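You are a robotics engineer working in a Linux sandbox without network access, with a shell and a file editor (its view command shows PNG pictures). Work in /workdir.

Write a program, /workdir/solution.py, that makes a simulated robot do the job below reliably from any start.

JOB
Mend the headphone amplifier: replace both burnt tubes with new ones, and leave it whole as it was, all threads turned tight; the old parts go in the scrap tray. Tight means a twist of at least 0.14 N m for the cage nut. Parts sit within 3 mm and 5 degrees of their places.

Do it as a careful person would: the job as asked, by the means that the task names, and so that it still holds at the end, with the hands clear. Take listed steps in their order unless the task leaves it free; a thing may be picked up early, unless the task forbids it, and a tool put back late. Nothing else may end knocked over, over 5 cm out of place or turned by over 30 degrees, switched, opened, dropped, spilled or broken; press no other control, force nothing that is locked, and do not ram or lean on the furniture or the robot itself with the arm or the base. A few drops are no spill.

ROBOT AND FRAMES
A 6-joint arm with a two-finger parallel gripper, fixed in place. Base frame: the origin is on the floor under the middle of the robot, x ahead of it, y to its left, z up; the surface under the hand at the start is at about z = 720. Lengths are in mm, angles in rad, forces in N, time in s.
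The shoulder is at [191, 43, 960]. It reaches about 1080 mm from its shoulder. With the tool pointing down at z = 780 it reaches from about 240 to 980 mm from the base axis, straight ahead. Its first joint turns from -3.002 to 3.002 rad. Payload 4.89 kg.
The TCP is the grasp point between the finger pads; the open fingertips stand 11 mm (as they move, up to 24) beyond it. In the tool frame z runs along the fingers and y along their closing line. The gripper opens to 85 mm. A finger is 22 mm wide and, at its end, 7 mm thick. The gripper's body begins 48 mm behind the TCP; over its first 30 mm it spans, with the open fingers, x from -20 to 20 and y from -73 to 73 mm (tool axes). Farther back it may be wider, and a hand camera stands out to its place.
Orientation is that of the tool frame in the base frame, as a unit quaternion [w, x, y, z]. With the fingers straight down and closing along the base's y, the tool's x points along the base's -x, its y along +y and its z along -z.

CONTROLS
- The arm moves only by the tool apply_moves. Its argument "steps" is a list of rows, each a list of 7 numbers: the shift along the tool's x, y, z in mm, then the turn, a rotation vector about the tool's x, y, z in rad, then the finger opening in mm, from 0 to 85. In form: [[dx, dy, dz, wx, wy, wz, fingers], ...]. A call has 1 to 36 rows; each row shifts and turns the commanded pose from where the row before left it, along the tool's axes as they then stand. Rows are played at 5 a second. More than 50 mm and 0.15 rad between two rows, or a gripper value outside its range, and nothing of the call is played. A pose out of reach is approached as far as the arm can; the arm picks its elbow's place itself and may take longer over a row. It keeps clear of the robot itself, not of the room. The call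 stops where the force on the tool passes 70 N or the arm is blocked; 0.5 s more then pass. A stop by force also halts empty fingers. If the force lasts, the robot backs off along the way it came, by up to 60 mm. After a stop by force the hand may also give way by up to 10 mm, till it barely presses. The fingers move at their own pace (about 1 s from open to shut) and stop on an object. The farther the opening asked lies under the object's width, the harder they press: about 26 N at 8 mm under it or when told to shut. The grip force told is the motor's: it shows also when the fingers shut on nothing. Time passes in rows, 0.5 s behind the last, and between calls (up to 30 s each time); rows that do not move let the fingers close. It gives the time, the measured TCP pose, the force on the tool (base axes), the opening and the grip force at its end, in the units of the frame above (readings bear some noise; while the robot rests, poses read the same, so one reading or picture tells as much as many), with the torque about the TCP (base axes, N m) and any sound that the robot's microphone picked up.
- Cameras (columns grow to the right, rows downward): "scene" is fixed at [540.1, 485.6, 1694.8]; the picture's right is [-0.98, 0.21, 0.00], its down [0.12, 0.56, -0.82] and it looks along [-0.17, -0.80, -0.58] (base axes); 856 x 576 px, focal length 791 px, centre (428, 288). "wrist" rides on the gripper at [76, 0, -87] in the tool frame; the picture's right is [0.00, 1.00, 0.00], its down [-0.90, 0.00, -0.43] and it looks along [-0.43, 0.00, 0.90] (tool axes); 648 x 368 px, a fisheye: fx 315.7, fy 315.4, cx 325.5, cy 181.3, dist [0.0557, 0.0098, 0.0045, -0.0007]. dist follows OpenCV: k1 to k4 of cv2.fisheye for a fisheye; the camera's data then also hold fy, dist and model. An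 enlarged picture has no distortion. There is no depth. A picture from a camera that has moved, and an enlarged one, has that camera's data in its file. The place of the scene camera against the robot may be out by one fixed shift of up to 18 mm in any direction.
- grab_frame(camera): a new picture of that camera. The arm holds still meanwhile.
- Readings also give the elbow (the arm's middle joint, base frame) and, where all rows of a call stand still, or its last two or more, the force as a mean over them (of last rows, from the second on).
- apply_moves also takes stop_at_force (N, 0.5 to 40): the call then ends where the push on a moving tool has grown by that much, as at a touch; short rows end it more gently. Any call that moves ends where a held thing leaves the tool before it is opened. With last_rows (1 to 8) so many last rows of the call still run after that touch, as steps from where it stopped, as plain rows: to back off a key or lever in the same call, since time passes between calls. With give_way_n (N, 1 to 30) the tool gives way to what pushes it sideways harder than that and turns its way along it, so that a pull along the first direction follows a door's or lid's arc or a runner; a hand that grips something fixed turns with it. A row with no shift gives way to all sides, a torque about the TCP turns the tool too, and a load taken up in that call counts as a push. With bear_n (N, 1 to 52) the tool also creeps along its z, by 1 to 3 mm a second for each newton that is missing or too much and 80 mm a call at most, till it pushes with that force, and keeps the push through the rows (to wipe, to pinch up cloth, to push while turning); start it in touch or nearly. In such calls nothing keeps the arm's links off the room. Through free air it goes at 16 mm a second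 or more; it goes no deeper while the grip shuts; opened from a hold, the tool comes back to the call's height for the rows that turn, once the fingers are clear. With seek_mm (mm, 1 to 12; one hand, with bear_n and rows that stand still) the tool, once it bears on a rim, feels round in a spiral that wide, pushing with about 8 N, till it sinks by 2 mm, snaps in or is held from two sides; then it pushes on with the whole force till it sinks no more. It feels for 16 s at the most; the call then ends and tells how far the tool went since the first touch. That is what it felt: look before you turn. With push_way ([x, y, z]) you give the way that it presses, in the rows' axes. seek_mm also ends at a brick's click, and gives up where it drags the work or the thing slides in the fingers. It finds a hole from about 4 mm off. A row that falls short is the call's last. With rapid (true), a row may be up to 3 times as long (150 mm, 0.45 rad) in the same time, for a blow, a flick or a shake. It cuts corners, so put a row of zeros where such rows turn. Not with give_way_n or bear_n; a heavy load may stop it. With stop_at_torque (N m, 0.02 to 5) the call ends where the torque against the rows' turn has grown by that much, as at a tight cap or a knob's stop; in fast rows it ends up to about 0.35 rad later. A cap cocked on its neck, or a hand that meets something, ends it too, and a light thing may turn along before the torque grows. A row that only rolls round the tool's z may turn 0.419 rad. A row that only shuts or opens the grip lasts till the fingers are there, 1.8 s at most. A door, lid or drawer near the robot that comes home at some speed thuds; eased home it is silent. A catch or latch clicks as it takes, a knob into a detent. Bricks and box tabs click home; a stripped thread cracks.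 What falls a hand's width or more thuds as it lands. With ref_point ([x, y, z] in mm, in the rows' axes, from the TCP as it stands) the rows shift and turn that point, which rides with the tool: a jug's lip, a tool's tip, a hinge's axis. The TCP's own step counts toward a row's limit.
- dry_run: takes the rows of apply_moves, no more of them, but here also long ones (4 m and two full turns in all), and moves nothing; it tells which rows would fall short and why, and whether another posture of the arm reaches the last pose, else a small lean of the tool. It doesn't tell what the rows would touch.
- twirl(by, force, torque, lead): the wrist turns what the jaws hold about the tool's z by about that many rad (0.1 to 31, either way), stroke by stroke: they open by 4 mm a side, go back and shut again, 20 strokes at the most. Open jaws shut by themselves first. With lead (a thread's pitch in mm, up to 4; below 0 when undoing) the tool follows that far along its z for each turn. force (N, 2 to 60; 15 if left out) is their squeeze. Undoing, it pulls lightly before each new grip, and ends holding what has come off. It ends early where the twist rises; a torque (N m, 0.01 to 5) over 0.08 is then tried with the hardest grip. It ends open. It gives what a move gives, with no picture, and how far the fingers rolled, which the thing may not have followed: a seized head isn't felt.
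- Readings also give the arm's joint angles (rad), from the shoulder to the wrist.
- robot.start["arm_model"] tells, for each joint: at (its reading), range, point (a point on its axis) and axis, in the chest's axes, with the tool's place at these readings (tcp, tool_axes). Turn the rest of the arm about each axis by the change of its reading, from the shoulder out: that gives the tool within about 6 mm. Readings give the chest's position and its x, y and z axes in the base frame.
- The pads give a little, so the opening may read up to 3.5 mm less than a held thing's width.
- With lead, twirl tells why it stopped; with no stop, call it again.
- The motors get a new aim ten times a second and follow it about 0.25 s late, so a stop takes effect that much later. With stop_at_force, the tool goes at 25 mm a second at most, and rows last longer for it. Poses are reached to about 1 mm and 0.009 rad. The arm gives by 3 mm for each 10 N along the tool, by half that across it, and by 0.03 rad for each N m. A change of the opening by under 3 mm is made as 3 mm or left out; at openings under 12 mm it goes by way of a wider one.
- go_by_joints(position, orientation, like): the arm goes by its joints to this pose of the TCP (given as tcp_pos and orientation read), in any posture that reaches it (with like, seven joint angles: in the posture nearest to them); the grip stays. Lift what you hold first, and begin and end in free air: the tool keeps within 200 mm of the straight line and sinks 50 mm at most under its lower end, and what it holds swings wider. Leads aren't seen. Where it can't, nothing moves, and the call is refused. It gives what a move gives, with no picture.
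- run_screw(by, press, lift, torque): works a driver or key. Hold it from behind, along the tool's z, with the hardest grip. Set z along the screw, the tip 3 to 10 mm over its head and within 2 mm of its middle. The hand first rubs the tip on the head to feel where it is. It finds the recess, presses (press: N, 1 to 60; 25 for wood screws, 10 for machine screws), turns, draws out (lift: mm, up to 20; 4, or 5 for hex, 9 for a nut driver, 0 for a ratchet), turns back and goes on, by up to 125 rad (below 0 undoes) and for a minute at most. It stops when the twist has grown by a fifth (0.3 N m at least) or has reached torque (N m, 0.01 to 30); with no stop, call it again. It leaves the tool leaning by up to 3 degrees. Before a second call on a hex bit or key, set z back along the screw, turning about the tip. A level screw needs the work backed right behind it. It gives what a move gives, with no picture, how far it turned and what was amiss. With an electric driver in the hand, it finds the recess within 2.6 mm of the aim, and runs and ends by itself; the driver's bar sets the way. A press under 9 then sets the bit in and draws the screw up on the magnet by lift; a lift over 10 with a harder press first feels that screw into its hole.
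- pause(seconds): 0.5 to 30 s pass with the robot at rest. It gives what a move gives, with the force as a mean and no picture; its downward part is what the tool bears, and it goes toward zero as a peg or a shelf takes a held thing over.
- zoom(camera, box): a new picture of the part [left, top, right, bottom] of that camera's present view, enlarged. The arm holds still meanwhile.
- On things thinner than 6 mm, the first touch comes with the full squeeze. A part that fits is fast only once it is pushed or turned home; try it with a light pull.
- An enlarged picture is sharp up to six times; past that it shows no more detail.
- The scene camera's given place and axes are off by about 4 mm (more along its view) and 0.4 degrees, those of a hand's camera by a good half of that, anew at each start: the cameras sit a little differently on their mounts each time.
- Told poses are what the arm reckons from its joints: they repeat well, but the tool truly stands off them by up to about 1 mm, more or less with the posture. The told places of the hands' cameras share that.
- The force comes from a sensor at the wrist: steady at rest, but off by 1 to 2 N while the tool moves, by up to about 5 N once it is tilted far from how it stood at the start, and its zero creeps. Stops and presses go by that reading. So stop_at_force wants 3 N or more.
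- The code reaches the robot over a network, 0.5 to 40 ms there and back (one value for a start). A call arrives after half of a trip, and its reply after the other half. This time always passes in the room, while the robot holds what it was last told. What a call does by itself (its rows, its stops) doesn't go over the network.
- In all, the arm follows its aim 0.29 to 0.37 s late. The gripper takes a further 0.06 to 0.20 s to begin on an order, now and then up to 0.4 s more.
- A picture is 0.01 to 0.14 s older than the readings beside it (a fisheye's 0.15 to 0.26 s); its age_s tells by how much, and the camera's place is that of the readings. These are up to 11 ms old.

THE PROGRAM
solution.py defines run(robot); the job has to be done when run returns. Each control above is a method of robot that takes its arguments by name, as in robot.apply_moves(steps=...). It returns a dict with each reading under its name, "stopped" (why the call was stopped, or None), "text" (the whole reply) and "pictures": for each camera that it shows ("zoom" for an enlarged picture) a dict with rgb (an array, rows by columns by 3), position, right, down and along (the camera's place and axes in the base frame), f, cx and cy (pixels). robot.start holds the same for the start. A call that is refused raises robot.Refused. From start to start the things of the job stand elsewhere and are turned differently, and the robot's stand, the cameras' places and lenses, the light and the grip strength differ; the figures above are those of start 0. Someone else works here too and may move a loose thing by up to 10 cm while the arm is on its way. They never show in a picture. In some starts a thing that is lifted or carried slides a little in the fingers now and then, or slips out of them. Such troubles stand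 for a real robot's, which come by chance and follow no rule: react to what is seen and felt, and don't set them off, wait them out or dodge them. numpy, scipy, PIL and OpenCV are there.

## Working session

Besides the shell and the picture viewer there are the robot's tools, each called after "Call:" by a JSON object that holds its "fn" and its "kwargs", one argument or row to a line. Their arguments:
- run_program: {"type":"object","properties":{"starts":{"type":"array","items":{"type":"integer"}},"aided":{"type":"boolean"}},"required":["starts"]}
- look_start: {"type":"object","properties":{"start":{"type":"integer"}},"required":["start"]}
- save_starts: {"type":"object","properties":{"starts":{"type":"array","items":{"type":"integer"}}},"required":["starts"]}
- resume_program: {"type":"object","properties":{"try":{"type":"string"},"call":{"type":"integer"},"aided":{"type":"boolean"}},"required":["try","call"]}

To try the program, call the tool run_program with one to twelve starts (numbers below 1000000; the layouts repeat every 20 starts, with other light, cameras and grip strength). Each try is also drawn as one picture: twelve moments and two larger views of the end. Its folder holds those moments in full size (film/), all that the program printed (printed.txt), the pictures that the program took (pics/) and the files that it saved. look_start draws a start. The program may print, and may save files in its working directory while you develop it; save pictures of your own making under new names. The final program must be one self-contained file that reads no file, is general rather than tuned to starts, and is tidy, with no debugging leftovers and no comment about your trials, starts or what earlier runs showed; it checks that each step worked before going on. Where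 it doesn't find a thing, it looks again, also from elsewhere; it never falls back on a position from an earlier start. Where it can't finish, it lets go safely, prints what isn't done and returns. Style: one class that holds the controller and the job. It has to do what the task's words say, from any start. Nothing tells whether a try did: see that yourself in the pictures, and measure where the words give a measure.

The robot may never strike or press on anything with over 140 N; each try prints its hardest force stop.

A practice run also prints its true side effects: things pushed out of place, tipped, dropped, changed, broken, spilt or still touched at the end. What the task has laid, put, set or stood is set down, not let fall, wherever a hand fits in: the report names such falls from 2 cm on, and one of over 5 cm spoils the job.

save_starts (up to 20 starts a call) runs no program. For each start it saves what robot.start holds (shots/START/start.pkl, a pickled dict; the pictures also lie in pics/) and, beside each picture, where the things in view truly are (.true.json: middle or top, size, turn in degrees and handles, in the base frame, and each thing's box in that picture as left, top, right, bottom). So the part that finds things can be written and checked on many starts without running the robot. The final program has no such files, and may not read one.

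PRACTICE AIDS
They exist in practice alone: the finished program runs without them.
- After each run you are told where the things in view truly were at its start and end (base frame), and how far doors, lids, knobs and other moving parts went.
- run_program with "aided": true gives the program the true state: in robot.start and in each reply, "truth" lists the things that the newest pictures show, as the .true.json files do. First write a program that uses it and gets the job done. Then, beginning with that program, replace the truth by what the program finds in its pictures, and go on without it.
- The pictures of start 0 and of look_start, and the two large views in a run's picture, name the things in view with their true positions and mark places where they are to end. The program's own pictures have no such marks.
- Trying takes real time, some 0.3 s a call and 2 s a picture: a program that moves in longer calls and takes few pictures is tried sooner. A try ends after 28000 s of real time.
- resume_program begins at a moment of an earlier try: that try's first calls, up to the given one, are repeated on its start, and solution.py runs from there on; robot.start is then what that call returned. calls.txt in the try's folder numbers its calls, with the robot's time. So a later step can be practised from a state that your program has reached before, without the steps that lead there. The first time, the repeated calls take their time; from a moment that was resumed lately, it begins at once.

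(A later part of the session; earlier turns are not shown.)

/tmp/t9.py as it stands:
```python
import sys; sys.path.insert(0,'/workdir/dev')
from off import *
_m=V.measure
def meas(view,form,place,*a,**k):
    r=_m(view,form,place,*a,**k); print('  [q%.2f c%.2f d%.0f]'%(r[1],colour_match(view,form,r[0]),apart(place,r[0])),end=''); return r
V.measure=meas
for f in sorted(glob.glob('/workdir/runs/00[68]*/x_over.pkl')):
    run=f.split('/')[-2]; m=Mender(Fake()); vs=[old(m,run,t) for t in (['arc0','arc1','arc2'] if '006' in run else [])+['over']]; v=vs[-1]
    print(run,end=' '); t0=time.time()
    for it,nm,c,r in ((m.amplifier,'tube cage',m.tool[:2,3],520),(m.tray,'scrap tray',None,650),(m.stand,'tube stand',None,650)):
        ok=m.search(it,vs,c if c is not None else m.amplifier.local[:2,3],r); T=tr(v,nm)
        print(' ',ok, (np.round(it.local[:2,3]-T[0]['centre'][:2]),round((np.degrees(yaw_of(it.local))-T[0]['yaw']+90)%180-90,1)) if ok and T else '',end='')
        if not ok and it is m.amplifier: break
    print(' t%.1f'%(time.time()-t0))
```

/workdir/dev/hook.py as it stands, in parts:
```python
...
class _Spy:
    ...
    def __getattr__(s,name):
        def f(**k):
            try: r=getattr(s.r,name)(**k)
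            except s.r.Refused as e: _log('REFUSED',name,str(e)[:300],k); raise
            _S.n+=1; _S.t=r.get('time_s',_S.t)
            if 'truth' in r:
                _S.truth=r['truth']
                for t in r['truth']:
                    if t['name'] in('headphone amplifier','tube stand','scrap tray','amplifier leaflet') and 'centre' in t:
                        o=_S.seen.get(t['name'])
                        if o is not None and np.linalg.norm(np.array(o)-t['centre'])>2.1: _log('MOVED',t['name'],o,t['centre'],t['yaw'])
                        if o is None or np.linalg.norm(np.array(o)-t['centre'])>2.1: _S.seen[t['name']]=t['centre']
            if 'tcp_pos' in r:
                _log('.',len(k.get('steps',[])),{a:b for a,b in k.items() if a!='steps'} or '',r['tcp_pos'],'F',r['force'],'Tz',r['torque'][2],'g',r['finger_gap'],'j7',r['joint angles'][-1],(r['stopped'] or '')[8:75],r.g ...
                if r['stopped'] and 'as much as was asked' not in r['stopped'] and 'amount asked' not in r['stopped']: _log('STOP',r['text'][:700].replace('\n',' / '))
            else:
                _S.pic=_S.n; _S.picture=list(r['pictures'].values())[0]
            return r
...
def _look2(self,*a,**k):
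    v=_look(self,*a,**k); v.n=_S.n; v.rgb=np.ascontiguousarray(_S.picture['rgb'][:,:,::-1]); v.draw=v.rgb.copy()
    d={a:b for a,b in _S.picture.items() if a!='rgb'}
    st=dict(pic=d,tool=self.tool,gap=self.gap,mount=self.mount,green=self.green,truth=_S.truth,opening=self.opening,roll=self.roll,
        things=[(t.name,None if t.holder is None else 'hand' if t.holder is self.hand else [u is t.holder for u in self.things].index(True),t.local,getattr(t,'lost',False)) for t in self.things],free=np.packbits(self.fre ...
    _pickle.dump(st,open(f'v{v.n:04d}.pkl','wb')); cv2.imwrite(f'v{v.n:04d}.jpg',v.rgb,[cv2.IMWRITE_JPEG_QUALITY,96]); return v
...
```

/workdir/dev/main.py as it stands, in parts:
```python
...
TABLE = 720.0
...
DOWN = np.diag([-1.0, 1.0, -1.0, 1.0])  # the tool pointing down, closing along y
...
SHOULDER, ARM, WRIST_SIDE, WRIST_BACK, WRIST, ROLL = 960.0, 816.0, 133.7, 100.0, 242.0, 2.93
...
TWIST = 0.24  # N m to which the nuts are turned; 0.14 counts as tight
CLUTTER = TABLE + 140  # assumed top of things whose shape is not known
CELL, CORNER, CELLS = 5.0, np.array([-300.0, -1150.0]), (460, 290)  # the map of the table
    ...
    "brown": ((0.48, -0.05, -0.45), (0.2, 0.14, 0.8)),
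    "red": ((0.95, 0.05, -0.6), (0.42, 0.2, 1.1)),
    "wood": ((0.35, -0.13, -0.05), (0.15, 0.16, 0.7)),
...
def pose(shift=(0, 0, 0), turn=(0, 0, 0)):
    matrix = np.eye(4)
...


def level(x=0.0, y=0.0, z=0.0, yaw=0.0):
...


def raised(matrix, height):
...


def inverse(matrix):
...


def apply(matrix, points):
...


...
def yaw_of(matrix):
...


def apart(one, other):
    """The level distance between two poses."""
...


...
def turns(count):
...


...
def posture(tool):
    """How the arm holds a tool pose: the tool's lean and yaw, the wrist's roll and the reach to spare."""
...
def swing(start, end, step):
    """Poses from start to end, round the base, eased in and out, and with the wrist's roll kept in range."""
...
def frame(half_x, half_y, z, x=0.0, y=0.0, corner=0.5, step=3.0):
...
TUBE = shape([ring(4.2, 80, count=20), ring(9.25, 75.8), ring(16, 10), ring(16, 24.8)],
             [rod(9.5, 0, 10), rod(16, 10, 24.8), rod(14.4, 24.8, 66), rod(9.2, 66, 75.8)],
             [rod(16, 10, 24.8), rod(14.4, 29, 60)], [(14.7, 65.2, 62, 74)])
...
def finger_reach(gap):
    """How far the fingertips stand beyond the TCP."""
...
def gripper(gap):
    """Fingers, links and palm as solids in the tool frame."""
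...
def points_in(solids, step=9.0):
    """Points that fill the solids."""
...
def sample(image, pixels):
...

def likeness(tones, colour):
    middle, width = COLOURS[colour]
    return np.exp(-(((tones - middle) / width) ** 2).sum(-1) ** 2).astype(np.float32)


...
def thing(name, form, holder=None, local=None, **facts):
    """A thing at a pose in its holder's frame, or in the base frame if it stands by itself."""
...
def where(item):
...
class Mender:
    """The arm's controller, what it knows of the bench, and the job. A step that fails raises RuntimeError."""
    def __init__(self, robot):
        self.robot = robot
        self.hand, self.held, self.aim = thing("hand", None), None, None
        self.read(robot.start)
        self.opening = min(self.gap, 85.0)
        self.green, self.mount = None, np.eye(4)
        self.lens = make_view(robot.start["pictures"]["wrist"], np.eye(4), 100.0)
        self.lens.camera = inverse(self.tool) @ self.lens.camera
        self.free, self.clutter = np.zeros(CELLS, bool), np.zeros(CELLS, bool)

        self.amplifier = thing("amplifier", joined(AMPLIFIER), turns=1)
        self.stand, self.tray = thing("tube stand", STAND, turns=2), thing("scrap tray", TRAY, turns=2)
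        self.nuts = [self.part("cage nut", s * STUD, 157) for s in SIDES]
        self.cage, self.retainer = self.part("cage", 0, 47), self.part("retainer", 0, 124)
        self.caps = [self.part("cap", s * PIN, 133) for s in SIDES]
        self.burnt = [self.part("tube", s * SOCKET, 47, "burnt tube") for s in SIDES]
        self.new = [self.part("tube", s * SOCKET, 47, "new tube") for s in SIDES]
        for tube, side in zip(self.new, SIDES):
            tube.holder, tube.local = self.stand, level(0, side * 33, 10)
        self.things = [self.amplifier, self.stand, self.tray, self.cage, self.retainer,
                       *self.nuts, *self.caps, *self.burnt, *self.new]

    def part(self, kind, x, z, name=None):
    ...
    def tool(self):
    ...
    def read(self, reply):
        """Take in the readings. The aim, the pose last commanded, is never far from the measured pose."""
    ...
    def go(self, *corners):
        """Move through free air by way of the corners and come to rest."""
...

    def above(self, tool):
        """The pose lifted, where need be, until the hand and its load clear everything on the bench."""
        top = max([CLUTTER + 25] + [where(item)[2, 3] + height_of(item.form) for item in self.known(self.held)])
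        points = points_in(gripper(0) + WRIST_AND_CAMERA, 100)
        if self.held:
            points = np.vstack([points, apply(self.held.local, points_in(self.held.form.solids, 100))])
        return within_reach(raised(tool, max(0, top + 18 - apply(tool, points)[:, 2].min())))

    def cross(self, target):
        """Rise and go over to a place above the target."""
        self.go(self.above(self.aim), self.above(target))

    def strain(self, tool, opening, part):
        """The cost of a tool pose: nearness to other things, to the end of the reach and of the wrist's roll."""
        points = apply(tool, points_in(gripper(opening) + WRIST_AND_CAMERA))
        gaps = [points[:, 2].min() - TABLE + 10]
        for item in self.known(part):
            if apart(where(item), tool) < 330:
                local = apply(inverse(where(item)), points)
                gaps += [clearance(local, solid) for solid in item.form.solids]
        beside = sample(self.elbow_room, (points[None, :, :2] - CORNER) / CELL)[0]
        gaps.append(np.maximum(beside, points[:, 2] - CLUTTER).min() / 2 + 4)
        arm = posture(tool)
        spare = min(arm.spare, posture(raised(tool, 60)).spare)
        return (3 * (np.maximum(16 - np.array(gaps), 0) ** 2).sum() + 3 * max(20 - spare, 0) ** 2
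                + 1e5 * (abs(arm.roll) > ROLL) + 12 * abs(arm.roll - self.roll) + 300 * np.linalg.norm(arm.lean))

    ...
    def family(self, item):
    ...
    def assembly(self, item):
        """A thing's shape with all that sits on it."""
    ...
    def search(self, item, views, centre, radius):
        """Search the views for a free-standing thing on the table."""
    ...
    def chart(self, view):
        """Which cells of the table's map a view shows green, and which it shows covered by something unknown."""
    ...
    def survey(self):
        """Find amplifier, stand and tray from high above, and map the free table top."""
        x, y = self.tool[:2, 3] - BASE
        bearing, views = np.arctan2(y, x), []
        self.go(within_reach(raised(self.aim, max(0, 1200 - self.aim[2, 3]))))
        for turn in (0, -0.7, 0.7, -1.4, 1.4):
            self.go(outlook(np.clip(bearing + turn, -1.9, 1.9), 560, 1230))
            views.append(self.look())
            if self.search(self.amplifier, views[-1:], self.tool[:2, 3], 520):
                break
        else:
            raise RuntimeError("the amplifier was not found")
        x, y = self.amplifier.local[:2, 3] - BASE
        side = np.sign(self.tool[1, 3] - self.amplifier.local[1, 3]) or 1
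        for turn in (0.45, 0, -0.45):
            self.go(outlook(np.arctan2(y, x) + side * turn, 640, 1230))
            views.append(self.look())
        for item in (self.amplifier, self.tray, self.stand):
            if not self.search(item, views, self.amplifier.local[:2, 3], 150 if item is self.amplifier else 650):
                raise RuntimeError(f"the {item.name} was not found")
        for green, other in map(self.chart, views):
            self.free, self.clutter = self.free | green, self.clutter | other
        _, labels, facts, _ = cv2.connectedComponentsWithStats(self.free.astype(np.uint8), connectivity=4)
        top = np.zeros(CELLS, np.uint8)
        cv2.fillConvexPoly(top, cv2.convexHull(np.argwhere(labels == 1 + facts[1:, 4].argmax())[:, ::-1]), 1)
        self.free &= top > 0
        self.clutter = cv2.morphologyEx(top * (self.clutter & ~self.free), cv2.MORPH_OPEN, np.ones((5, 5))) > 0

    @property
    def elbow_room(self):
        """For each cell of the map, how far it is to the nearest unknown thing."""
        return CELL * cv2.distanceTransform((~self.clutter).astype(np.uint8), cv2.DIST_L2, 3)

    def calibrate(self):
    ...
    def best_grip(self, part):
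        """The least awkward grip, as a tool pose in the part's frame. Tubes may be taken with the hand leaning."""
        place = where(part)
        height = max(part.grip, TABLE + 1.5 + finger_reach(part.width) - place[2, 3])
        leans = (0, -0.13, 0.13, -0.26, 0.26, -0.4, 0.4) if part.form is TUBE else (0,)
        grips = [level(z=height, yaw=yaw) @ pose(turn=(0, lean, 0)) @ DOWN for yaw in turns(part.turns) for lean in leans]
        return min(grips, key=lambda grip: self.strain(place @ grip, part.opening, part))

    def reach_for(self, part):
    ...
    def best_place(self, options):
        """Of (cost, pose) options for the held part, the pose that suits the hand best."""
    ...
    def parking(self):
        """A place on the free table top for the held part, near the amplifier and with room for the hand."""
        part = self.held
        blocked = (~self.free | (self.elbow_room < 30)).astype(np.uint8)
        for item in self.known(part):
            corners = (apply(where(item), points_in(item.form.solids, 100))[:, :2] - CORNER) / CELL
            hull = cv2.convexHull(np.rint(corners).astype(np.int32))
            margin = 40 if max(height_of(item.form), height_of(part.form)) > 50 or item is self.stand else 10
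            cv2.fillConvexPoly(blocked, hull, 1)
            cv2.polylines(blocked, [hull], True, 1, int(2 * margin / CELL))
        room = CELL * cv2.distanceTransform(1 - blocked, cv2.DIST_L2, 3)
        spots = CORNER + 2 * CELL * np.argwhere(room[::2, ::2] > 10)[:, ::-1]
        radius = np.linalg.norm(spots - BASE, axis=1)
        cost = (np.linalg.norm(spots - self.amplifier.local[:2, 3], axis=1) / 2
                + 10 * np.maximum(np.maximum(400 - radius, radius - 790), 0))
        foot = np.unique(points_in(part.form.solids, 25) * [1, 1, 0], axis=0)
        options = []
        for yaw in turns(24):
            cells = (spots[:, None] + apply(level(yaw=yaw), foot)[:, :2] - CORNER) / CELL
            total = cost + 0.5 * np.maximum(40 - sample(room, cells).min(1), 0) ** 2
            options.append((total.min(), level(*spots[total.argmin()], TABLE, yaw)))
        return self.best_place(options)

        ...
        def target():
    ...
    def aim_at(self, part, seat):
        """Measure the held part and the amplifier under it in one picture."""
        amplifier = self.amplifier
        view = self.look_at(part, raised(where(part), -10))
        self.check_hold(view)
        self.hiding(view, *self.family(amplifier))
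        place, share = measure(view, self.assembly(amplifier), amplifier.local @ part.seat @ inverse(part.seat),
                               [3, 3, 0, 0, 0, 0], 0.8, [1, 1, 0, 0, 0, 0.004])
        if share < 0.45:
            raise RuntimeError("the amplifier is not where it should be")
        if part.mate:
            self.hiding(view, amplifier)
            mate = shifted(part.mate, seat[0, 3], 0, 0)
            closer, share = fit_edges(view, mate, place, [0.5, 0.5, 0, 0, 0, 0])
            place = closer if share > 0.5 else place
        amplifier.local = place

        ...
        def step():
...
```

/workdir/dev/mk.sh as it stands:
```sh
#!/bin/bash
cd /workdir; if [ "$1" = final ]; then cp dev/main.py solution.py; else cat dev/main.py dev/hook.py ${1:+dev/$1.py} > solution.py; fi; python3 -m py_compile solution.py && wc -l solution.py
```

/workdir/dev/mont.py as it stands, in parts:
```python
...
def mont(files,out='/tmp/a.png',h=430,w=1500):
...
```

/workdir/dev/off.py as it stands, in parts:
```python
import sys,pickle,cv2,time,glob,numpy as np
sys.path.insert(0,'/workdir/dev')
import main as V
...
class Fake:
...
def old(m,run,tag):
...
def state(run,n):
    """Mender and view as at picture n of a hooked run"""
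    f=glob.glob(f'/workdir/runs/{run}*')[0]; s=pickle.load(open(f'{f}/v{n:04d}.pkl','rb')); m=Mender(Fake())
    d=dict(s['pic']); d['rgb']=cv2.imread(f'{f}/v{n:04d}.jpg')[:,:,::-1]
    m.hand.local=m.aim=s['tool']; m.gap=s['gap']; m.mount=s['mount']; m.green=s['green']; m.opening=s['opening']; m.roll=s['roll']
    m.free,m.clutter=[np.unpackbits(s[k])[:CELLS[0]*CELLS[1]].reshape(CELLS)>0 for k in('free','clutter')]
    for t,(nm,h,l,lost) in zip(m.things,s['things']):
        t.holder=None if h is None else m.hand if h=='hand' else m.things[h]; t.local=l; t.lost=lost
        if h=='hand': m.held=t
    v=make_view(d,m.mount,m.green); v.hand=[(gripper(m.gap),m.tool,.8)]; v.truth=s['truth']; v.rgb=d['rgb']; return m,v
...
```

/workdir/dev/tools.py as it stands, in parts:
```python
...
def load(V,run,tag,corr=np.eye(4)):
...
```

View /tmp/a.png

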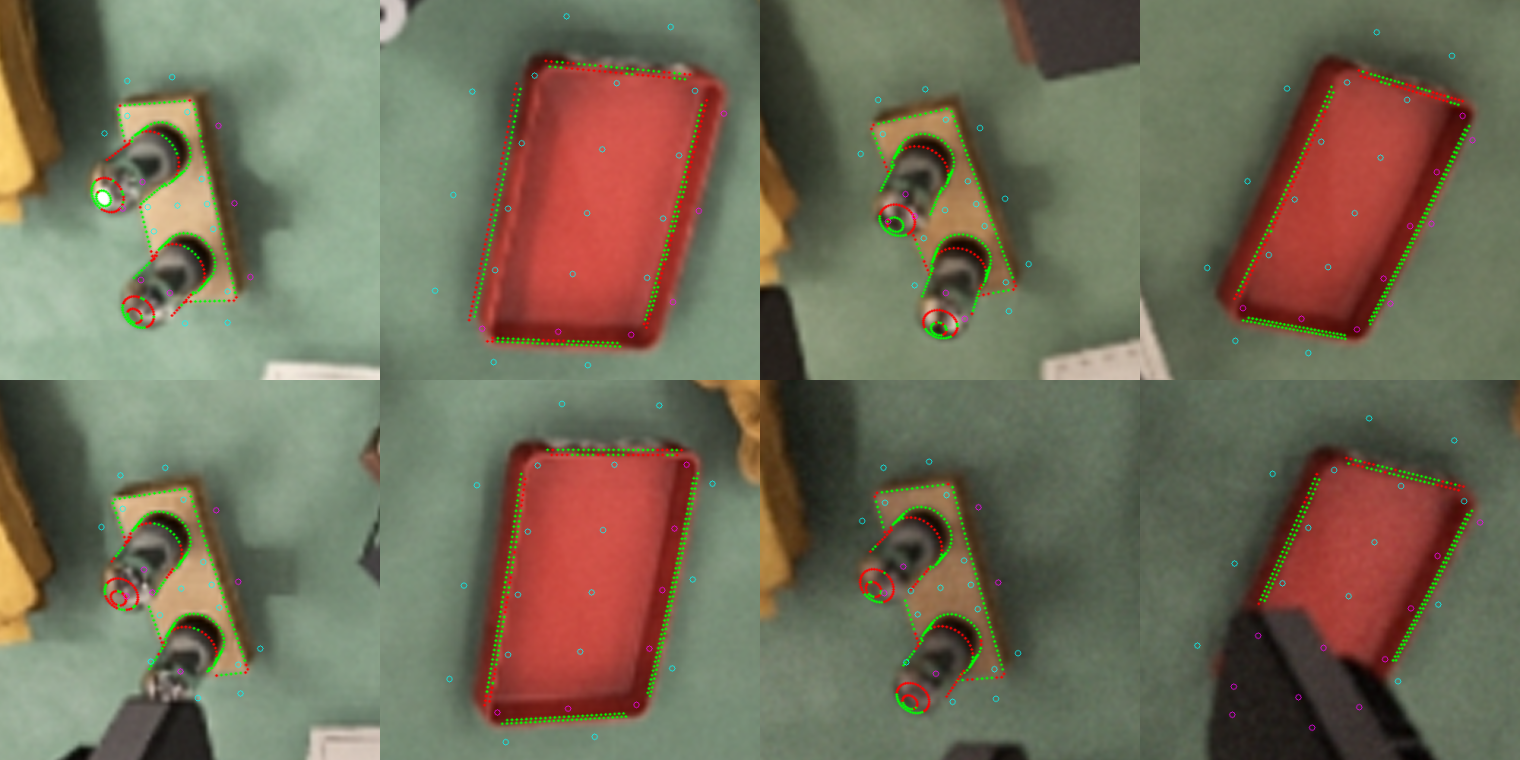

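```bash
cd /workdir && sed -i 's/"red": ((0.95, 0.05, -0.6), (0.42, 0.2, 1.1)),/"red": ((1.0, 0.06, -1.0), (0.45, 0.22, 1.5)),/' dev/main.py && python3 /tmp/t9.py | cut -c1-200 | sed 's/(array([^)]*), np.float64([^)]*))//' | awk '{print $1,$6,$7,$8,$9}' | paste - - - -
cat > /tmp/t11.py <<'E'
import sys; sys.path.insert(0,'/workdir/dev')
from off import *
ims=[]
for run in sys.argv[1:]:
    m=Mender(Fake()); views=[old(m,run,t) for t in ['arc0','arc1','arc2','over']]; m.roll=0
    m.search(m.amplifier,views,m.tool[:2,3],520)
    for it in (m.tray,m.stand): m.search(it,views,m.amplifier.local[:2,3],650)
    t0=time.time()
    for green, other in map(m.chart, views):
        m.free, m.clutter = m.free | green, m.clutter | other
    _, labels, facts, _ = cv2.connectedComponentsWithStats(m.free.astype(np.uint8), connectivity=4)
    top = np.zeros(CELLS, np.uint8)
    cv2.fillConvexPoly(top, cv2.convexHull(np.argwhere(labels == 1 + facts[1:, 4].argmax())[:, ::-1].astype(np.int32)), 1)
    m.free &= top > 0
    m.clutter = cv2.morphologyEx(top * (m.clutter & ~m.free), cv2.MORPH_OPEN, np.ones((5, 5))) > 0
    print(run,'chart',time.time()-t0)
    im=np.zeros((*CELLS,3),np.uint8); im[m.free]=(0,120,0); im[m.clutter]=(0,200,200)
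    im=cv2.resize(im,None,fx=3,fy=3,interpolation=0)
    def dr(T,solids,c):
        for s in solids: cv2.polylines(im,[cv2.convexHull(np.rint((apply(T,points_in([s],100))[:,:2]-CORNER)/CELL*3).astype(np.int32))],True,c,1)
    for it in (m.amplifier,m.tray,m.stand): dr(where(it),it.form.solids,(255,255,255))
    def take(p):
        t0=time.time(); g=m.best_grip(p); T=where(p)@g; a=posture(T); c=m.strain(T,p.opening,p); m.roll=a.roll
        place=where(p)@level(yaw=yaw_of(g) if p.turns>2 else 0); p.holder,p.local,m.held=m.hand,inverse(T)@place,p; m.hand.local=m.aim=T
        print(' ',p.name,'grip c%.0f roll%.2f lean%.2f spare%.0f t%.1f'%(c,a.roll,np.linalg.norm(a.lean),a.spare,time.time()-t0),end=' | ')
    def put(holder,P,t0):
        p=m.held; T=P@inverse(p.local); a=posture(T); c=m.strain(T,p.opening,p); m.roll=a.roll
        print('put c%.0f roll%.2f lean%.2f spare%.0f t%.1f'%(c,a.roll,np.linalg.norm(a.lean),a.spare,time.time()-t0),P[:2,3])
        m.held=None; p.holder=holder; p.local=P if holder is None else inverse(where(holder))@P; m.hand.local=m.aim=T
        if holder is not m.amplifier: dr(P,p.form.solids,(255,128,255)); dr(T,gripper(p.opening)[:1],(255,128,0))
    for p in m.nuts+[m.cage]+m.caps+[m.retainer]:
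        take(p); t0=time.time(); put(None,m.parking(),t0)
    for p in m.burnt:
        take(p); t0=time.time()
        options = [(abs(abs(y) - 35) + abs(x) + 3000 * any(apart(level(x, y), other.local) < 45 for other in m.family(m.tray)[1:]), m.tray.local @ level(x, y, 4, yaw)) for x in (-18, 0, 18) for y in (-50, -35, 0, 35, 50) for yaw in turns(12)]
        put(m.tray,m.best_place(options),t0)
    for p in m.new+[m.retainer]+m.caps+[m.cage]+m.nuts:
        take(p); t0=time.time()
        put(m.amplifier,m.best_place([(0,m.amplifier.local@p.seat@level(yaw=y)) for y in turns(1 if p is m.cage else p.turns)]),t0)
    ims.append(cv2.rotate(im[200:1150,250:870],cv2.ROTATE_90_COUNTERCLOCKWISE))
mont(ims,h=500,w=1560)
E
python3 /tmp/t11.py 006_start0 006_start2
```

```text
006_start0 [q0.83 c0.93 d6] True	006_start11 [q0.83 c0.92 d14] True	006_start2 [q0.63 c0.87 d12] True	006_start3 [q0.61 c0.91 d5] True
006_start4 [q0.75 c0.91 d7] True	006_start7 [q0.60 c0.96 d8] True	008_start1 [q0.66 c0.91 d2] True	008_start10 [q0.86 c0.88 d4] True
008_start12 [q0.78 c0.87 d7] True	008_start13 [q0.62 c0.79 d10] True	008_start14 [q0.74 c0.91 d5] True	008_start15 [q0.72 c0.86 d6] True
008_start5 [q0.85 c0.83 d4] True	008_start6 [q0.55 c0.97 d3] True	008_start8 [q0.74 c0.75 d4] True	008_start9 [q0.78 c0.98 d11] True
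006_start0 chart 0.1099553108215332
  cage nut grip c674 roll1.40 lean0.00 spare266 t0.1 | put c42 roll1.27 lean0.00 spare179 t0.1 [ 350. -690.]
  cage nut grip c659 roll1.05 lean0.00 spare287 t0.1 | put c41 roll1.09 lean0.00 spare180 t0.1 [ 410. -660.]
  cage grip c2 roll1.22 lean0.00 spare267 t0.0 | put c2 roll1.36 lean0.00 spare163 t0.1 [  40. -750.]
  cap grip c603 roll1.35 lean0.00 spare264 t0.1 | put c46 roll1.44 lean0.00 spare171 t0.1 [ 290. -720.]
  cap grip c607 roll1.10 lean0.00 spare279 t0.1 | put c46 roll1.01 lean0.00 spare172 t0.1 [ 380. -320.]
  retainer grip c3 roll1.22 lean0.00 spare267 t0.0 | put c141 roll0.00 lean0.00 spare326 t0.1 [ 470. -440.]
  burnt tube grip c15 roll1.28 lean0.00 spare265 t0.5 | put c0 roll1.29 lean0.00 spare159 t0.4 [ 618.11 -522.69]
  burnt tube grip c2 roll1.16 lean0.00 spare272 t0.5 | put c11 roll0.27 lean0.00 spare89 t0.5 [ 674.   -564.83]
  new tube grip c4 roll-0.05 lean0.00 spare28 t0.4 | put c16 roll1.28 lean0.00 spare265 t0.1 [ 291.32 -489.55]
  new tube grip c92 roll2.30 lean0.26 spare26 t0.4 | put c125 roll-1.60 lean0.26 spare281 t0.1 [ 234.75 -519.48]
  retainer grip c38 roll0.00 lean0.00 spare326 t0.0 | put c15 roll1.22 lean0.00 spare267 t0.0 [ 263.03 -504.51]
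  cap grip c41 roll1.18 lean0.00 spare171 t0.1 | put c586 roll1.35 lean0.00 spare264 t0.1 [ 324.91 -471.78]
  cap grip c45 roll1.01 lean0.00 spare172 t0.1 | put c585 roll1.10 lean0.00 spare279 t0.1 [ 201.16 -537.25]
  cage grip c3 roll1.36 lean0.00 spare163 t0.0 | put c2 roll1.22 lean0.00 spare267 t0.0 [ 263.03 -504.51]
  cage nut grip c41 roll1.27 lean0.00 spare179 t0.1 | put c658 roll1.40 lean0.00 spare266 t0.1 [ 350.54 -458.21]
  cage nut grip c41 roll1.35 lean0.00 spare180 t0.1 | put c660 roll1.05 lean0.00 spare287 t0.1 [ 175.53 -550.81]
006_start2 chart 0.10737252235412598
  cage nut grip c671 roll-1.15 lean0.00 spare73 t0.1 | put c41 roll-1.18 lean0.00 spare270 t0.1 [490. 500.]
  cage nut grip c660 roll-1.40 lean0.00 spare161 t0.1 | put c42 roll-1.29 lean0.00 spare307 t0.1 [510. 430.]
  cage grip c0 roll-1.27 lean0.00 spare122 t0.0 | put c11 roll-2.15 lean0.00 spare317 t0.1 [600. 250.]
  cap grip c614 roll-1.19 lean0.00 spare94 t0.1 | put c46 roll-1.08 lean0.00 spare226 t0.1 [470. 570.]
  cap grip c606 roll-1.36 lean0.00 spare157 t0.1 | put c46 roll-1.26 lean0.00 spare187 t0.1 [450. 630.]
  retainer grip c0 roll-1.27 lean0.00 spare131 t0.0 | put c135 roll-1.14 lean0.00 spare317 t0.1 [420. 470.]
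  burnt tube grip c1 roll-1.23 lean0.00 spare123 t0.7 | put c2 roll-1.43 lean0.00 spare33 t0.4 [433.51 808.22]
  burnt tube grip c1 roll-1.31 lean0.00 spare152 t0.6 | put c307 roll-1.41 lean0.00 spare27 t0.5 [420.08 820.21]
  new tube grip c89 roll-0.48 lean0.26 spare50 t0.4 | put c140 roll-0.76 lean0.26 spare178 t0.1 [613.2  571.71]
  new tube grip c16 roll0.56 lean0.00 spare54 t0.5 | put c15 roll1.83 lean0.00 spare152 t0.1 [631.78 510.46]
  retainer grip c21 roll2.00 lean0.00 spare317 t0.0 | put c2 roll1.87 lean0.00 spare130 t0.0 [622.49 541.08]
  cap grip c42 roll1.80 lean0.00 spare226 t0.1 | put c585 roll1.95 lean0.00 spare94 t0.1 [602.17 608.07]
  cap grip c42 roll1.88 lean0.00 spare187 t0.1 | put c585 roll1.78 lean0.00 spare157 t0.1 [642.81 474.1 ]
  cage grip c9 roll0.99 lean0.00 spare317 t0.0 | put c11 roll1.87 lean0.00 spare122 t0.0 [622.49 541.08]
  cage nut grip c42 roll1.97 lean0.00 spare270 t0.1 | put c657 roll1.99 lean0.00 spare73 t0.1 [593.75 635.82]
  cage nut grip c42 roll2.12 lean0.00 spare307 t0.1 | put c661 roll1.74 lean0.00 spare161 t0.1 [651.23 446.35]
```

View /tmp/a.png

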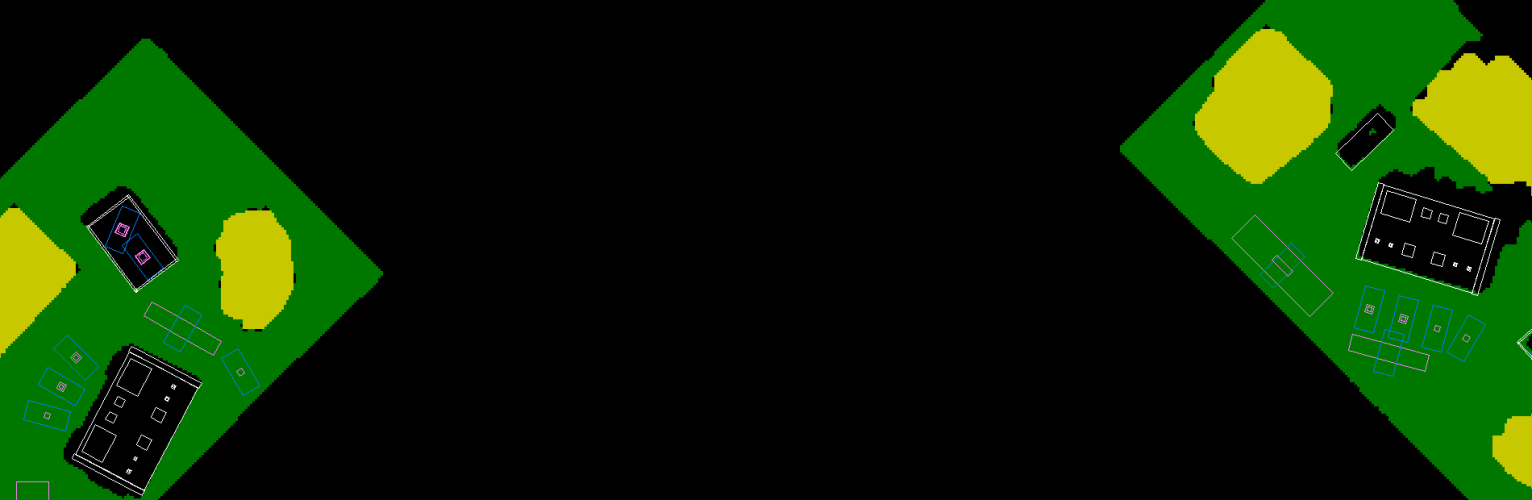

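```bash
cd /workdir && cat > /tmp/t12.py <<'E'
import sys,json; sys.path.insert(0,'/workdir/dev')
from off import *
for s in range(20):
    T={}
    for f in glob.glob(f'/workdir/shots/{s}/**/*.true.json',recursive=True):
        d=json.load(open(f)); d=d if isinstance(d,list) else d.get('things',d)
        for t in d:
            if 'centre' in t: T.setdefault(t['name'],t)
    if s==0: print(T.get('amplifier leaflet'), list(T))
    if 'amplifier leaflet' not in T: print(s,'no leaflet'); continue
    L=T['amplifier leaflet']; LP=level(*L['centre'][:2],720,np.radians(L['yaw']))
    out=[]
    for a,b in (('tube cage','scrap tray'),('tube cage','tube stand'),('scrap tray','tube stand')):
        if a in T and b in T:
            A,B=[level(*T[k]['centre'][:2],940)@DOWN for k in (a,b)]
            P=np.array([p[:3,3] for p in swing(A,B,10)]); q=apply(inverse(LP),P)
            hx,hy=np.array(L['size'][:2])/2
            d=np.hypot(np.maximum(abs(q[:,0])-hx,0),np.maximum(abs(q[:,1])-hy,0)); out.append(round(d.min()))
    print(s,out,[round(posture(level(*T[k]['centre'][:2],787)@DOWN).spare) for k in('scrap tray','tube stand') if k in T],L['size'])
E
python3 /tmp/t12.py
```

```text
None ['headphone amplifier', 'tube retainer', 'tube cage', 'new tube', 'cage nut', 'burnt tube']
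0 no leaflet
1 no leaflet
2 no leaflet
3 no leaflet
4 no leaflet
5 no leaflet
6 no leaflet
7 no leaflet
8 no leaflet
9 no leaflet
10 no leaflet
11 no leaflet
12 no leaflet
13 no leaflet
14 no leaflet
15 no leaflet
16 no leaflet
17 no leaflet
18 no leaflet
19 no leaflet
```

```bash
cd /workdir && cat > /tmp/t12.py <<'E'
import sys,json; sys.path.insert(0,'/workdir/dev')
from off import *
for f in sorted(glob.glob('/workdir/runs/00[678]*/x_over.pkl')):
    T={}
    for t in pickle.load(open(f,'rb'))['truth']:
        if 'centre' in t: T.setdefault(t['name'],t)
    s=f.split('/')[-2]
    if 'amplifier leaflet' not in T: print(s,'no leaflet',list(T)); continue
    L=T['amplifier leaflet']; LP=level(*L['centre'][:2],720,np.radians(L['yaw']))
    out=[]
    for a,b in (('tube cage','scrap tray'),('tube cage','tube stand'),('scrap tray','tube stand')):
        if a in T and b in T:
            A,B=[level(*T[k]['centre'][:2],940)@DOWN for k in (a,b)]
            P=np.array([p[:3,3] for p in swing(A,B,10)]); q=apply(inverse(LP),P)
            hx,hy=np.array(L['size'][:2])/2
            d=np.hypot(np.maximum(abs(q[:,0])-hx,0),np.maximum(abs(q[:,1])-hy,0)); out.append(round(d.min()))
    print(s,out,[round(posture(level(*T[k]['centre'][:2],787)@DOWN).spare) for k in('scrap tray','tube stand') if k in T],L['size'])
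E
python3 /tmp/t12.py; ls runs/007_start19 | head -30; ls shots/0 shots/0/*
```

```text
006_start0 no leaflet ['headphone amplifier', 'tube retainer', 'tube cage', 'new tube', 'cage nut', 'burnt tube']
006_start11 no leaflet ['headphone amplifier', 'tube cage', 'new tube', 'cage nut', 'burnt tube']
006_start2 no leaflet ['headphone amplifier', 'tube retainer', 'tube cage', 'new tube', 'cage nut', 'burnt tube']
006_start3 no leaflet ['headphone amplifier', 'tube retainer', 'tube cage', 'new tube', 'cage nut', 'burnt tube']
006_start4 no leaflet ['headphone amplifier', 'tube cage', 'new tube', 'cage nut']
006_start7 no leaflet ['headphone amplifier', 'tube cage', 'new tube', 'cage nut', 'burnt tube']
008_start1 no leaflet ['headphone amplifier', 'tube retainer', 'tube cage', 'new tube', 'cage nut', 'burnt tube']
008_start10 no leaflet ['headphone amplifier', 'tube retainer', 'tube cage', 'new tube', 'cage nut', 'burnt tube']
008_start12 no leaflet ['headphone amplifier', 'tube cage', 'new tube', 'cage nut']
008_start13 no leaflet ['headphone amplifier', 'tube retainer', 'tube cage', 'new tube', 'cage nut', 'burnt tube']
008_start14 no leaflet ['headphone amplifier', 'tube retainer', 'tube cage', 'new tube', 'cage nut', 'burnt tube']
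008_start15 no leaflet ['headphone amplifier', 'tube cage', 'new tube', 'cage nut', 'burnt tube']
008_start5 no leaflet ['headphone amplifier', 'tube retainer', 'tube cage', 'new tube', 'retainer cap', 'cage nut', 'burnt tube']
008_start6 no leaflet ['headphone amplifier', 'tube retainer', 'tube cage', 'new tube', 'cage nut', 'burnt tube']
008_start8 no leaflet ['headphone amplifier', 'tube cage', 'new tube', 'cage nut']
008_start9 no leaflet ['headphone amplifier', 'tube cage', 'new tube', 'cage nut', 'burnt tube']
calls.txt
film
film.png
log.txt
pics
printed.txt
solution.py
x_burntin0.pkl
x_burntin0.png
x_burntin1.pkl
x_burntin1.png
x_burnton0.pkl
x_burnton0.png
x_burnton1.pkl
x_burnton1.png
x_cagehigh.pkl
x_cagehigh.png
x_cagein.pkl
x_cagein.png
x_cageinz.pkl
x_cageinz.png
x_cageinz2.pkl
x_cageinz2.png
x_cagepark.pkl
x_cagepark.png
x_cagetop.pkl
x_cagetop.png
x_capin0.pkl
x_capin0.png
x_capin1.pkl
shots/0/start.pkl

shots/0:
pics
start.pkl

shots/0/pics:
000_scene.json
000_scene.png
000_scene.true.json
000_wrist.json
000_wrist.png
000_wrist.true.json
```

```bash
cd /workdir && python3 -c "
import pickle
for t in pickle.load(open('runs/008_start13/x_over.pkl','rb'))['truth']: print(t)"
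```

```text
{'name': 'headphone amplifier', 'centre': [459.0, -408.0, 802.0], 'size': [264.0, 164.0, 164.0], 'yaw': -168.0, 'tilt': 0, 'foot_top_z': [720.0, 884.0]}
{'name': 'tube retainer', 'centre': [452.0, -375.0, 848.0], 'size': [164.0, 34.0, 8.0], 'yaw': -168.0, 'tilt': 0, 'foot_top_z': [844.0, 852.0]}
{'name': 'tube cage', 'centre': [452.0, -375.0, 833.0], 'size': [228.0, 68.0, 132.0], 'yaw': -168.0, 'tilt': 0, 'foot_top_z': [767.0, 899.0]}
{'name': 'new tube', 'centre': [344.0, -721.0, 770.0], 'size': [32.0, 32.0, 80.0], 'yaw': -128.0, 'tilt': 0, 'foot_top_z': [730.0, 810.0]}
{'name': 'new tube', 'centre': [396.0, -761.0, 770.0], 'size': [32.0, 32.0, 80.0], 'yaw': -128.0, 'tilt': 0, 'foot_top_z': [730.0, 810.0]}
{'name': 'cage nut', 'centre': [548.0, -353.0, 885.0], 'size': [22.0, 22.0, 15.0], 'yaw': -168.0, 'tilt': 0, 'foot_top_z': [877.0, 892.0]}
{'name': 'cage nut', 'centre': [355.0, -396.0, 885.0], 'size': [22.0, 22.0, 15.0], 'yaw': -168.0, 'tilt': 0, 'foot_top_z': [877.0, 892.0]}
{'name': 'burnt tube', 'centre': [483.0, -368.0, 807.0], 'size': [32.0, 32.0, 80.0], 'yaw': -168.0, 'tilt': 0, 'foot_top_z': [767.0, 847.0]}
{'name': 'burnt tube', 'centre': [420.0, -382.0, 807.0], 'size': [32.0, 32.0, 80.0], 'yaw': -168.0, 'tilt': 0, 'foot_top_z': [767.0, 847.0]}
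{'name': 'scrap tray', 'top': [773.0, -327.0, 724.0], 'size': [100.0, 160.0], 'yaw': -134.0}
```

```bash
cd /workdir && python3 - <<'E'
s=open('dev/main.py').read()
def rep(a,b):
    global s
    assert s.count(a)==1,(a,s.count(a))
    s=s.replace(a,b)
rep('''CLUTTER = TABLE + 140  # assumed top of things whose shape is not known''',
'''CLUTTER, TALL = TABLE + 140, TABLE + 280  # assumed tops of things of unknown shape: at their edges, and at most''')
rep('''        self.free, self.clutter = np.zeros(CELLS, bool), np.zeros(CELLS, bool)
''','''        self.free, self.elbow_room = np.zeros(CELLS, bool), np.full(CELLS, 999, np.float32)
''')
rep('''    def above(self, tool):
        """The pose lifted, where need be, until the hand and its load clear everything on the bench."""
        top = max([CLUTTER + 25] + [where''','''    def above(self, tool, least=CLUTTER + 25):
        """The pose lifted, where need be, until the hand and its load clear everything on the bench."""
        top = max([least] + [where''')
rep('''        """Rise and go over to a place above the target."""
        self.go(self.above(self.aim), self.above(target))
''','''        """Rise and go over to a place above the target, the higher if the way leads over unknown things."""
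        way = np.array([step[:3, 3] for step in swing(self.aim, target, 20) + [target]])
        least = TALL if on_map(self.elbow_room, way).min() < 25 else CLUTTER + 25
        self.go(self.above(self.aim, least), self.above(target, least))
''')
rep('''        beside = sample(self.elbow_room, (points[None, :, :2] - CORNER) / CELL)[0]
        gaps.append(np.maximum(beside, points[:, 2] - CLUTTER).min() / 2 + 4)''',
'''        gaps.append(np.maximum(on_map(self.elbow_room, points), points[:, 2] - CLUTTER).min() / 2 + 4)''')
rep('''def likeness(tones, colour):''','''def on_map(chart, points):
    """What a map of the table holds under the points."""
    columns, rows = np.moveaxis(np.rint((points[..., :2] - CORNER) / CELL).astype(int), -1, 0)
    return chart[np.clip(rows, 0, CELLS[0] - 1), np.clip(columns, 0, CELLS[1] - 1)]


def likeness(tones, colour):''')
rep('''        for green, other in map(self.chart, views):
            self.free, self.clutter = self.free | green, self.clutter | other
        _, labels, facts, _ = cv2.connectedComponentsWithStats(self.free.astype(np.uint8), connectivity=4)
        top = np.zeros(CELLS, np.uint8)
        cv2.fillConvexPoly(top, cv2.convexHull(np.argwhere(labels == 1 + facts[1:, 4].argmax())[:, ::-1]), 1)
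        self.free &= top > 0
        self.clutter = cv2.morphologyEx(top * (self.clutter & ~self.free), cv2.MORPH_OPEN, np.ones((5, 5))) > 0

    @property
    def elbow_room(self):
        """For each cell of the map, how far it is to the nearest unknown thing."""
        return CELL * cv2.distanceTransform((~self.clutter).astype(np.uint8), cv2.DIST_L2, 3)
''','''        self.map_table(views)

    def map_table(self, views):
        """Note which cells of the table top are free, and how far each is from the nearest unknown thing."""
        green, other = np.any([self.chart(view) for view in views], axis=0)
        _, labels, facts, _ = cv2.connectedComponentsWithStats(green.astype(np.uint8), connectivity=4)
        largest = np.argwhere(labels == 1 + facts[1:, cv2.CC_STAT_AREA].argmax())[:, ::-1].astype(np.int32)
        top = cv2.fillConvexPoly(np.zeros(CELLS, np.uint8), cv2.convexHull(largest), 1)
        clutter = cv2.morphologyEx(top * (other & ~green), cv2.MORPH_OPEN, np.ones((5, 5)))
        self.free, self.elbow_room = green & (top > 0), CELL * cv2.distanceTransform(1 - clutter, cv2.DIST_L2, 3)
''')
rep('''        """The least awkward grip, as a tool pose in the part's frame. Tubes may be taken with the hand leaning."""
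        place = where(part)
        height = max(part.grip, TABLE + 1.5 + finger_reach(part.width) - place[2, 3])
        leans = (0, -0.13, 0.13, -0.26, 0.26, -0.4, 0.4) if part.form is TUBE else (0,)
        grips = [level(z=height, yaw=yaw) @ pose(turn=(0, lean, 0)) @ DOWN for yaw in turns(part.turns) for lean in leans]
        return min(grips, key=lambda grip: self.strain(place @ grip, part.opening, part))
''','''        """The least awkward grip, as a tool pose in the part's frame. A leaning hand reaches farther with a tube."""
        place = where(part)
        height = max(part.grip, TABLE + 1.5 + finger_reach(part.width) - place[2, 3])
        goal = self.tray if any(part is tube for tube in self.burnt) else self.amplifier
        spare = posture(raised(goal.local, 110) @ DOWN).spare
        options = []
        for lean in (0, -0.13, 0.13, -0.26, 0.26, -0.4, 0.4) if part.form is TUBE else (0,):
            for yaw in turns(part.turns):
                grip = level(z=height, yaw=yaw) @ pose(turn=(0, lean, 0)) @ DOWN
                short = max(20 - spare - WRIST * abs(lean), 0)
                options.append((self.strain(place @ grip, part.opening, part) + short ** 2, grip))
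        return min(options, key=lambda option: option[0])[1]
''')
rep('''            cells = (spots[:, None] + apply(level(yaw=yaw), foot)[:, :2] - CORNER) / CELL
            total = cost + 0.5 * np.maximum(40 - sample(room, cells).min(1), 0) ** 2''',
'''            least = on_map(room, spots[:, None] + apply(level(yaw=yaw), foot)[:, :2]).min(1)
            total = cost + 0.5 * np.maximum(40 - least, 0) ** 2''')
rep('''self.assembly(amplifier), amplifier.local @ part.seat @ inverse(part.seat),
                               [3, 3, 0, 0, 0, 0], 0.8, [1, 1, 0, 0, 0, 0.004])''','''self.assembly(amplifier), amplifier.local, [3, 3, 0, 0, 0, 0], 0.8,
                               [1, 1, 0, 0, 0, 0.004])''')
open('dev/main.py','w').write(s)
h=open('dev/hook.py').read()
h=h.replace("clutter=np.packbits(self.clutter)","room=np.minimum(self.elbow_room,255).astype(np.uint8)")
h=h.replace("""                    if t['name'] in('headphone amplifier','tube stand','scrap tray','amplifier leaflet') and 'centre' in t:""","""                    if t['name']=='scrap tray' and 'top' in t: t['centre']=t['top']; t['tilt']=0; t['foot_top_z']=[]
                    if t['name'] in('headphone amplifier','tube stand','scrap tray','amplifier leaflet') and 'centre' in t:""")
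open('dev/hook.py','w').write(h)
o=open('dev/off.py').read()
o=o.replace("m.free,m.clutter=[np.unpackbits(s[k])[:CELLS[0]*CELLS[1]].reshape(CELLS)>0 for k in('free','clutter')]","m.free=np.unpackbits(s['free'])[:CELLS[0]*CELLS[1]].reshape(CELLS)>0; m.elbow_room=s['room'].astype(np.float32)")
open('dev/off.py','w').write(o)
t=open('/tmp/t11.py').read()
a=t.index("    for green, other in map"); b=t.index("    print(run,'chart'")
t=t[:a]+"    m.map_table(views); m.clutter=m.elbow_room==0\n"+t[b:]
open('/tmp/t11.py','w').write(t)
E
python3 /tmp/t11.py 006_start2 | grep tube; dev/mk.sh
```

```text
  burnt tube grip c42 roll-1.27 lean0.13 spare138 t0.5 | put c41 roll-1.46 lean0.13 spare42 t0.3 [433.51 808.22]
  burnt tube grip c40 roll-1.53 lean0.13 spare146 t0.4 | put c2066 roll2.72 lean0.13 spare1 t0.3 [493.55 848.47]
  new tube grip c79 roll2.66 lean0.26 spare50 t0.3 | put c85 roll2.10 lean0.26 spare167 t0.1 [613.2  571.71]
  new tube grip c1 roll2.13 lean0.00 spare54 t0.3 | put c4 roll1.83 lean0.00 spare152 t0.1 [631.78 510.46]
1221 solution.py
```

```bash
cd /workdir && sed -i 's/short = max(20 - spare - WRIST \* abs(lean), 0)/short = max(40 - spare + WRIST * lean, 0)/' dev/main.py && python3 /tmp/t11.py 006_start2 006_start0 | grep burnt; dev/mk.sh
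```

```text
  burnt tube grip c142 roll-1.83 lean0.26 spare119 t0.5 | put c82 roll-1.50 lean0.26 spare50 t0.3 [433.51 808.22]
  burnt tube grip c171 roll1.39 lean0.26 spare157 t0.4 | put c95 roll0.14 lean0.26 spare24 t0.3 [480.12 860.45]
  burnt tube grip c7 roll1.28 lean0.00 spare265 t0.4 | put c0 roll1.29 lean0.00 spare159 t0.2 [ 618.11 -522.69]
  burnt tube grip c2 roll1.16 lean0.00 spare272 t0.4 | put c11 roll0.27 lean0.00 spare89 t0.3 [ 674.   -564.83]
1221 solution.py
```

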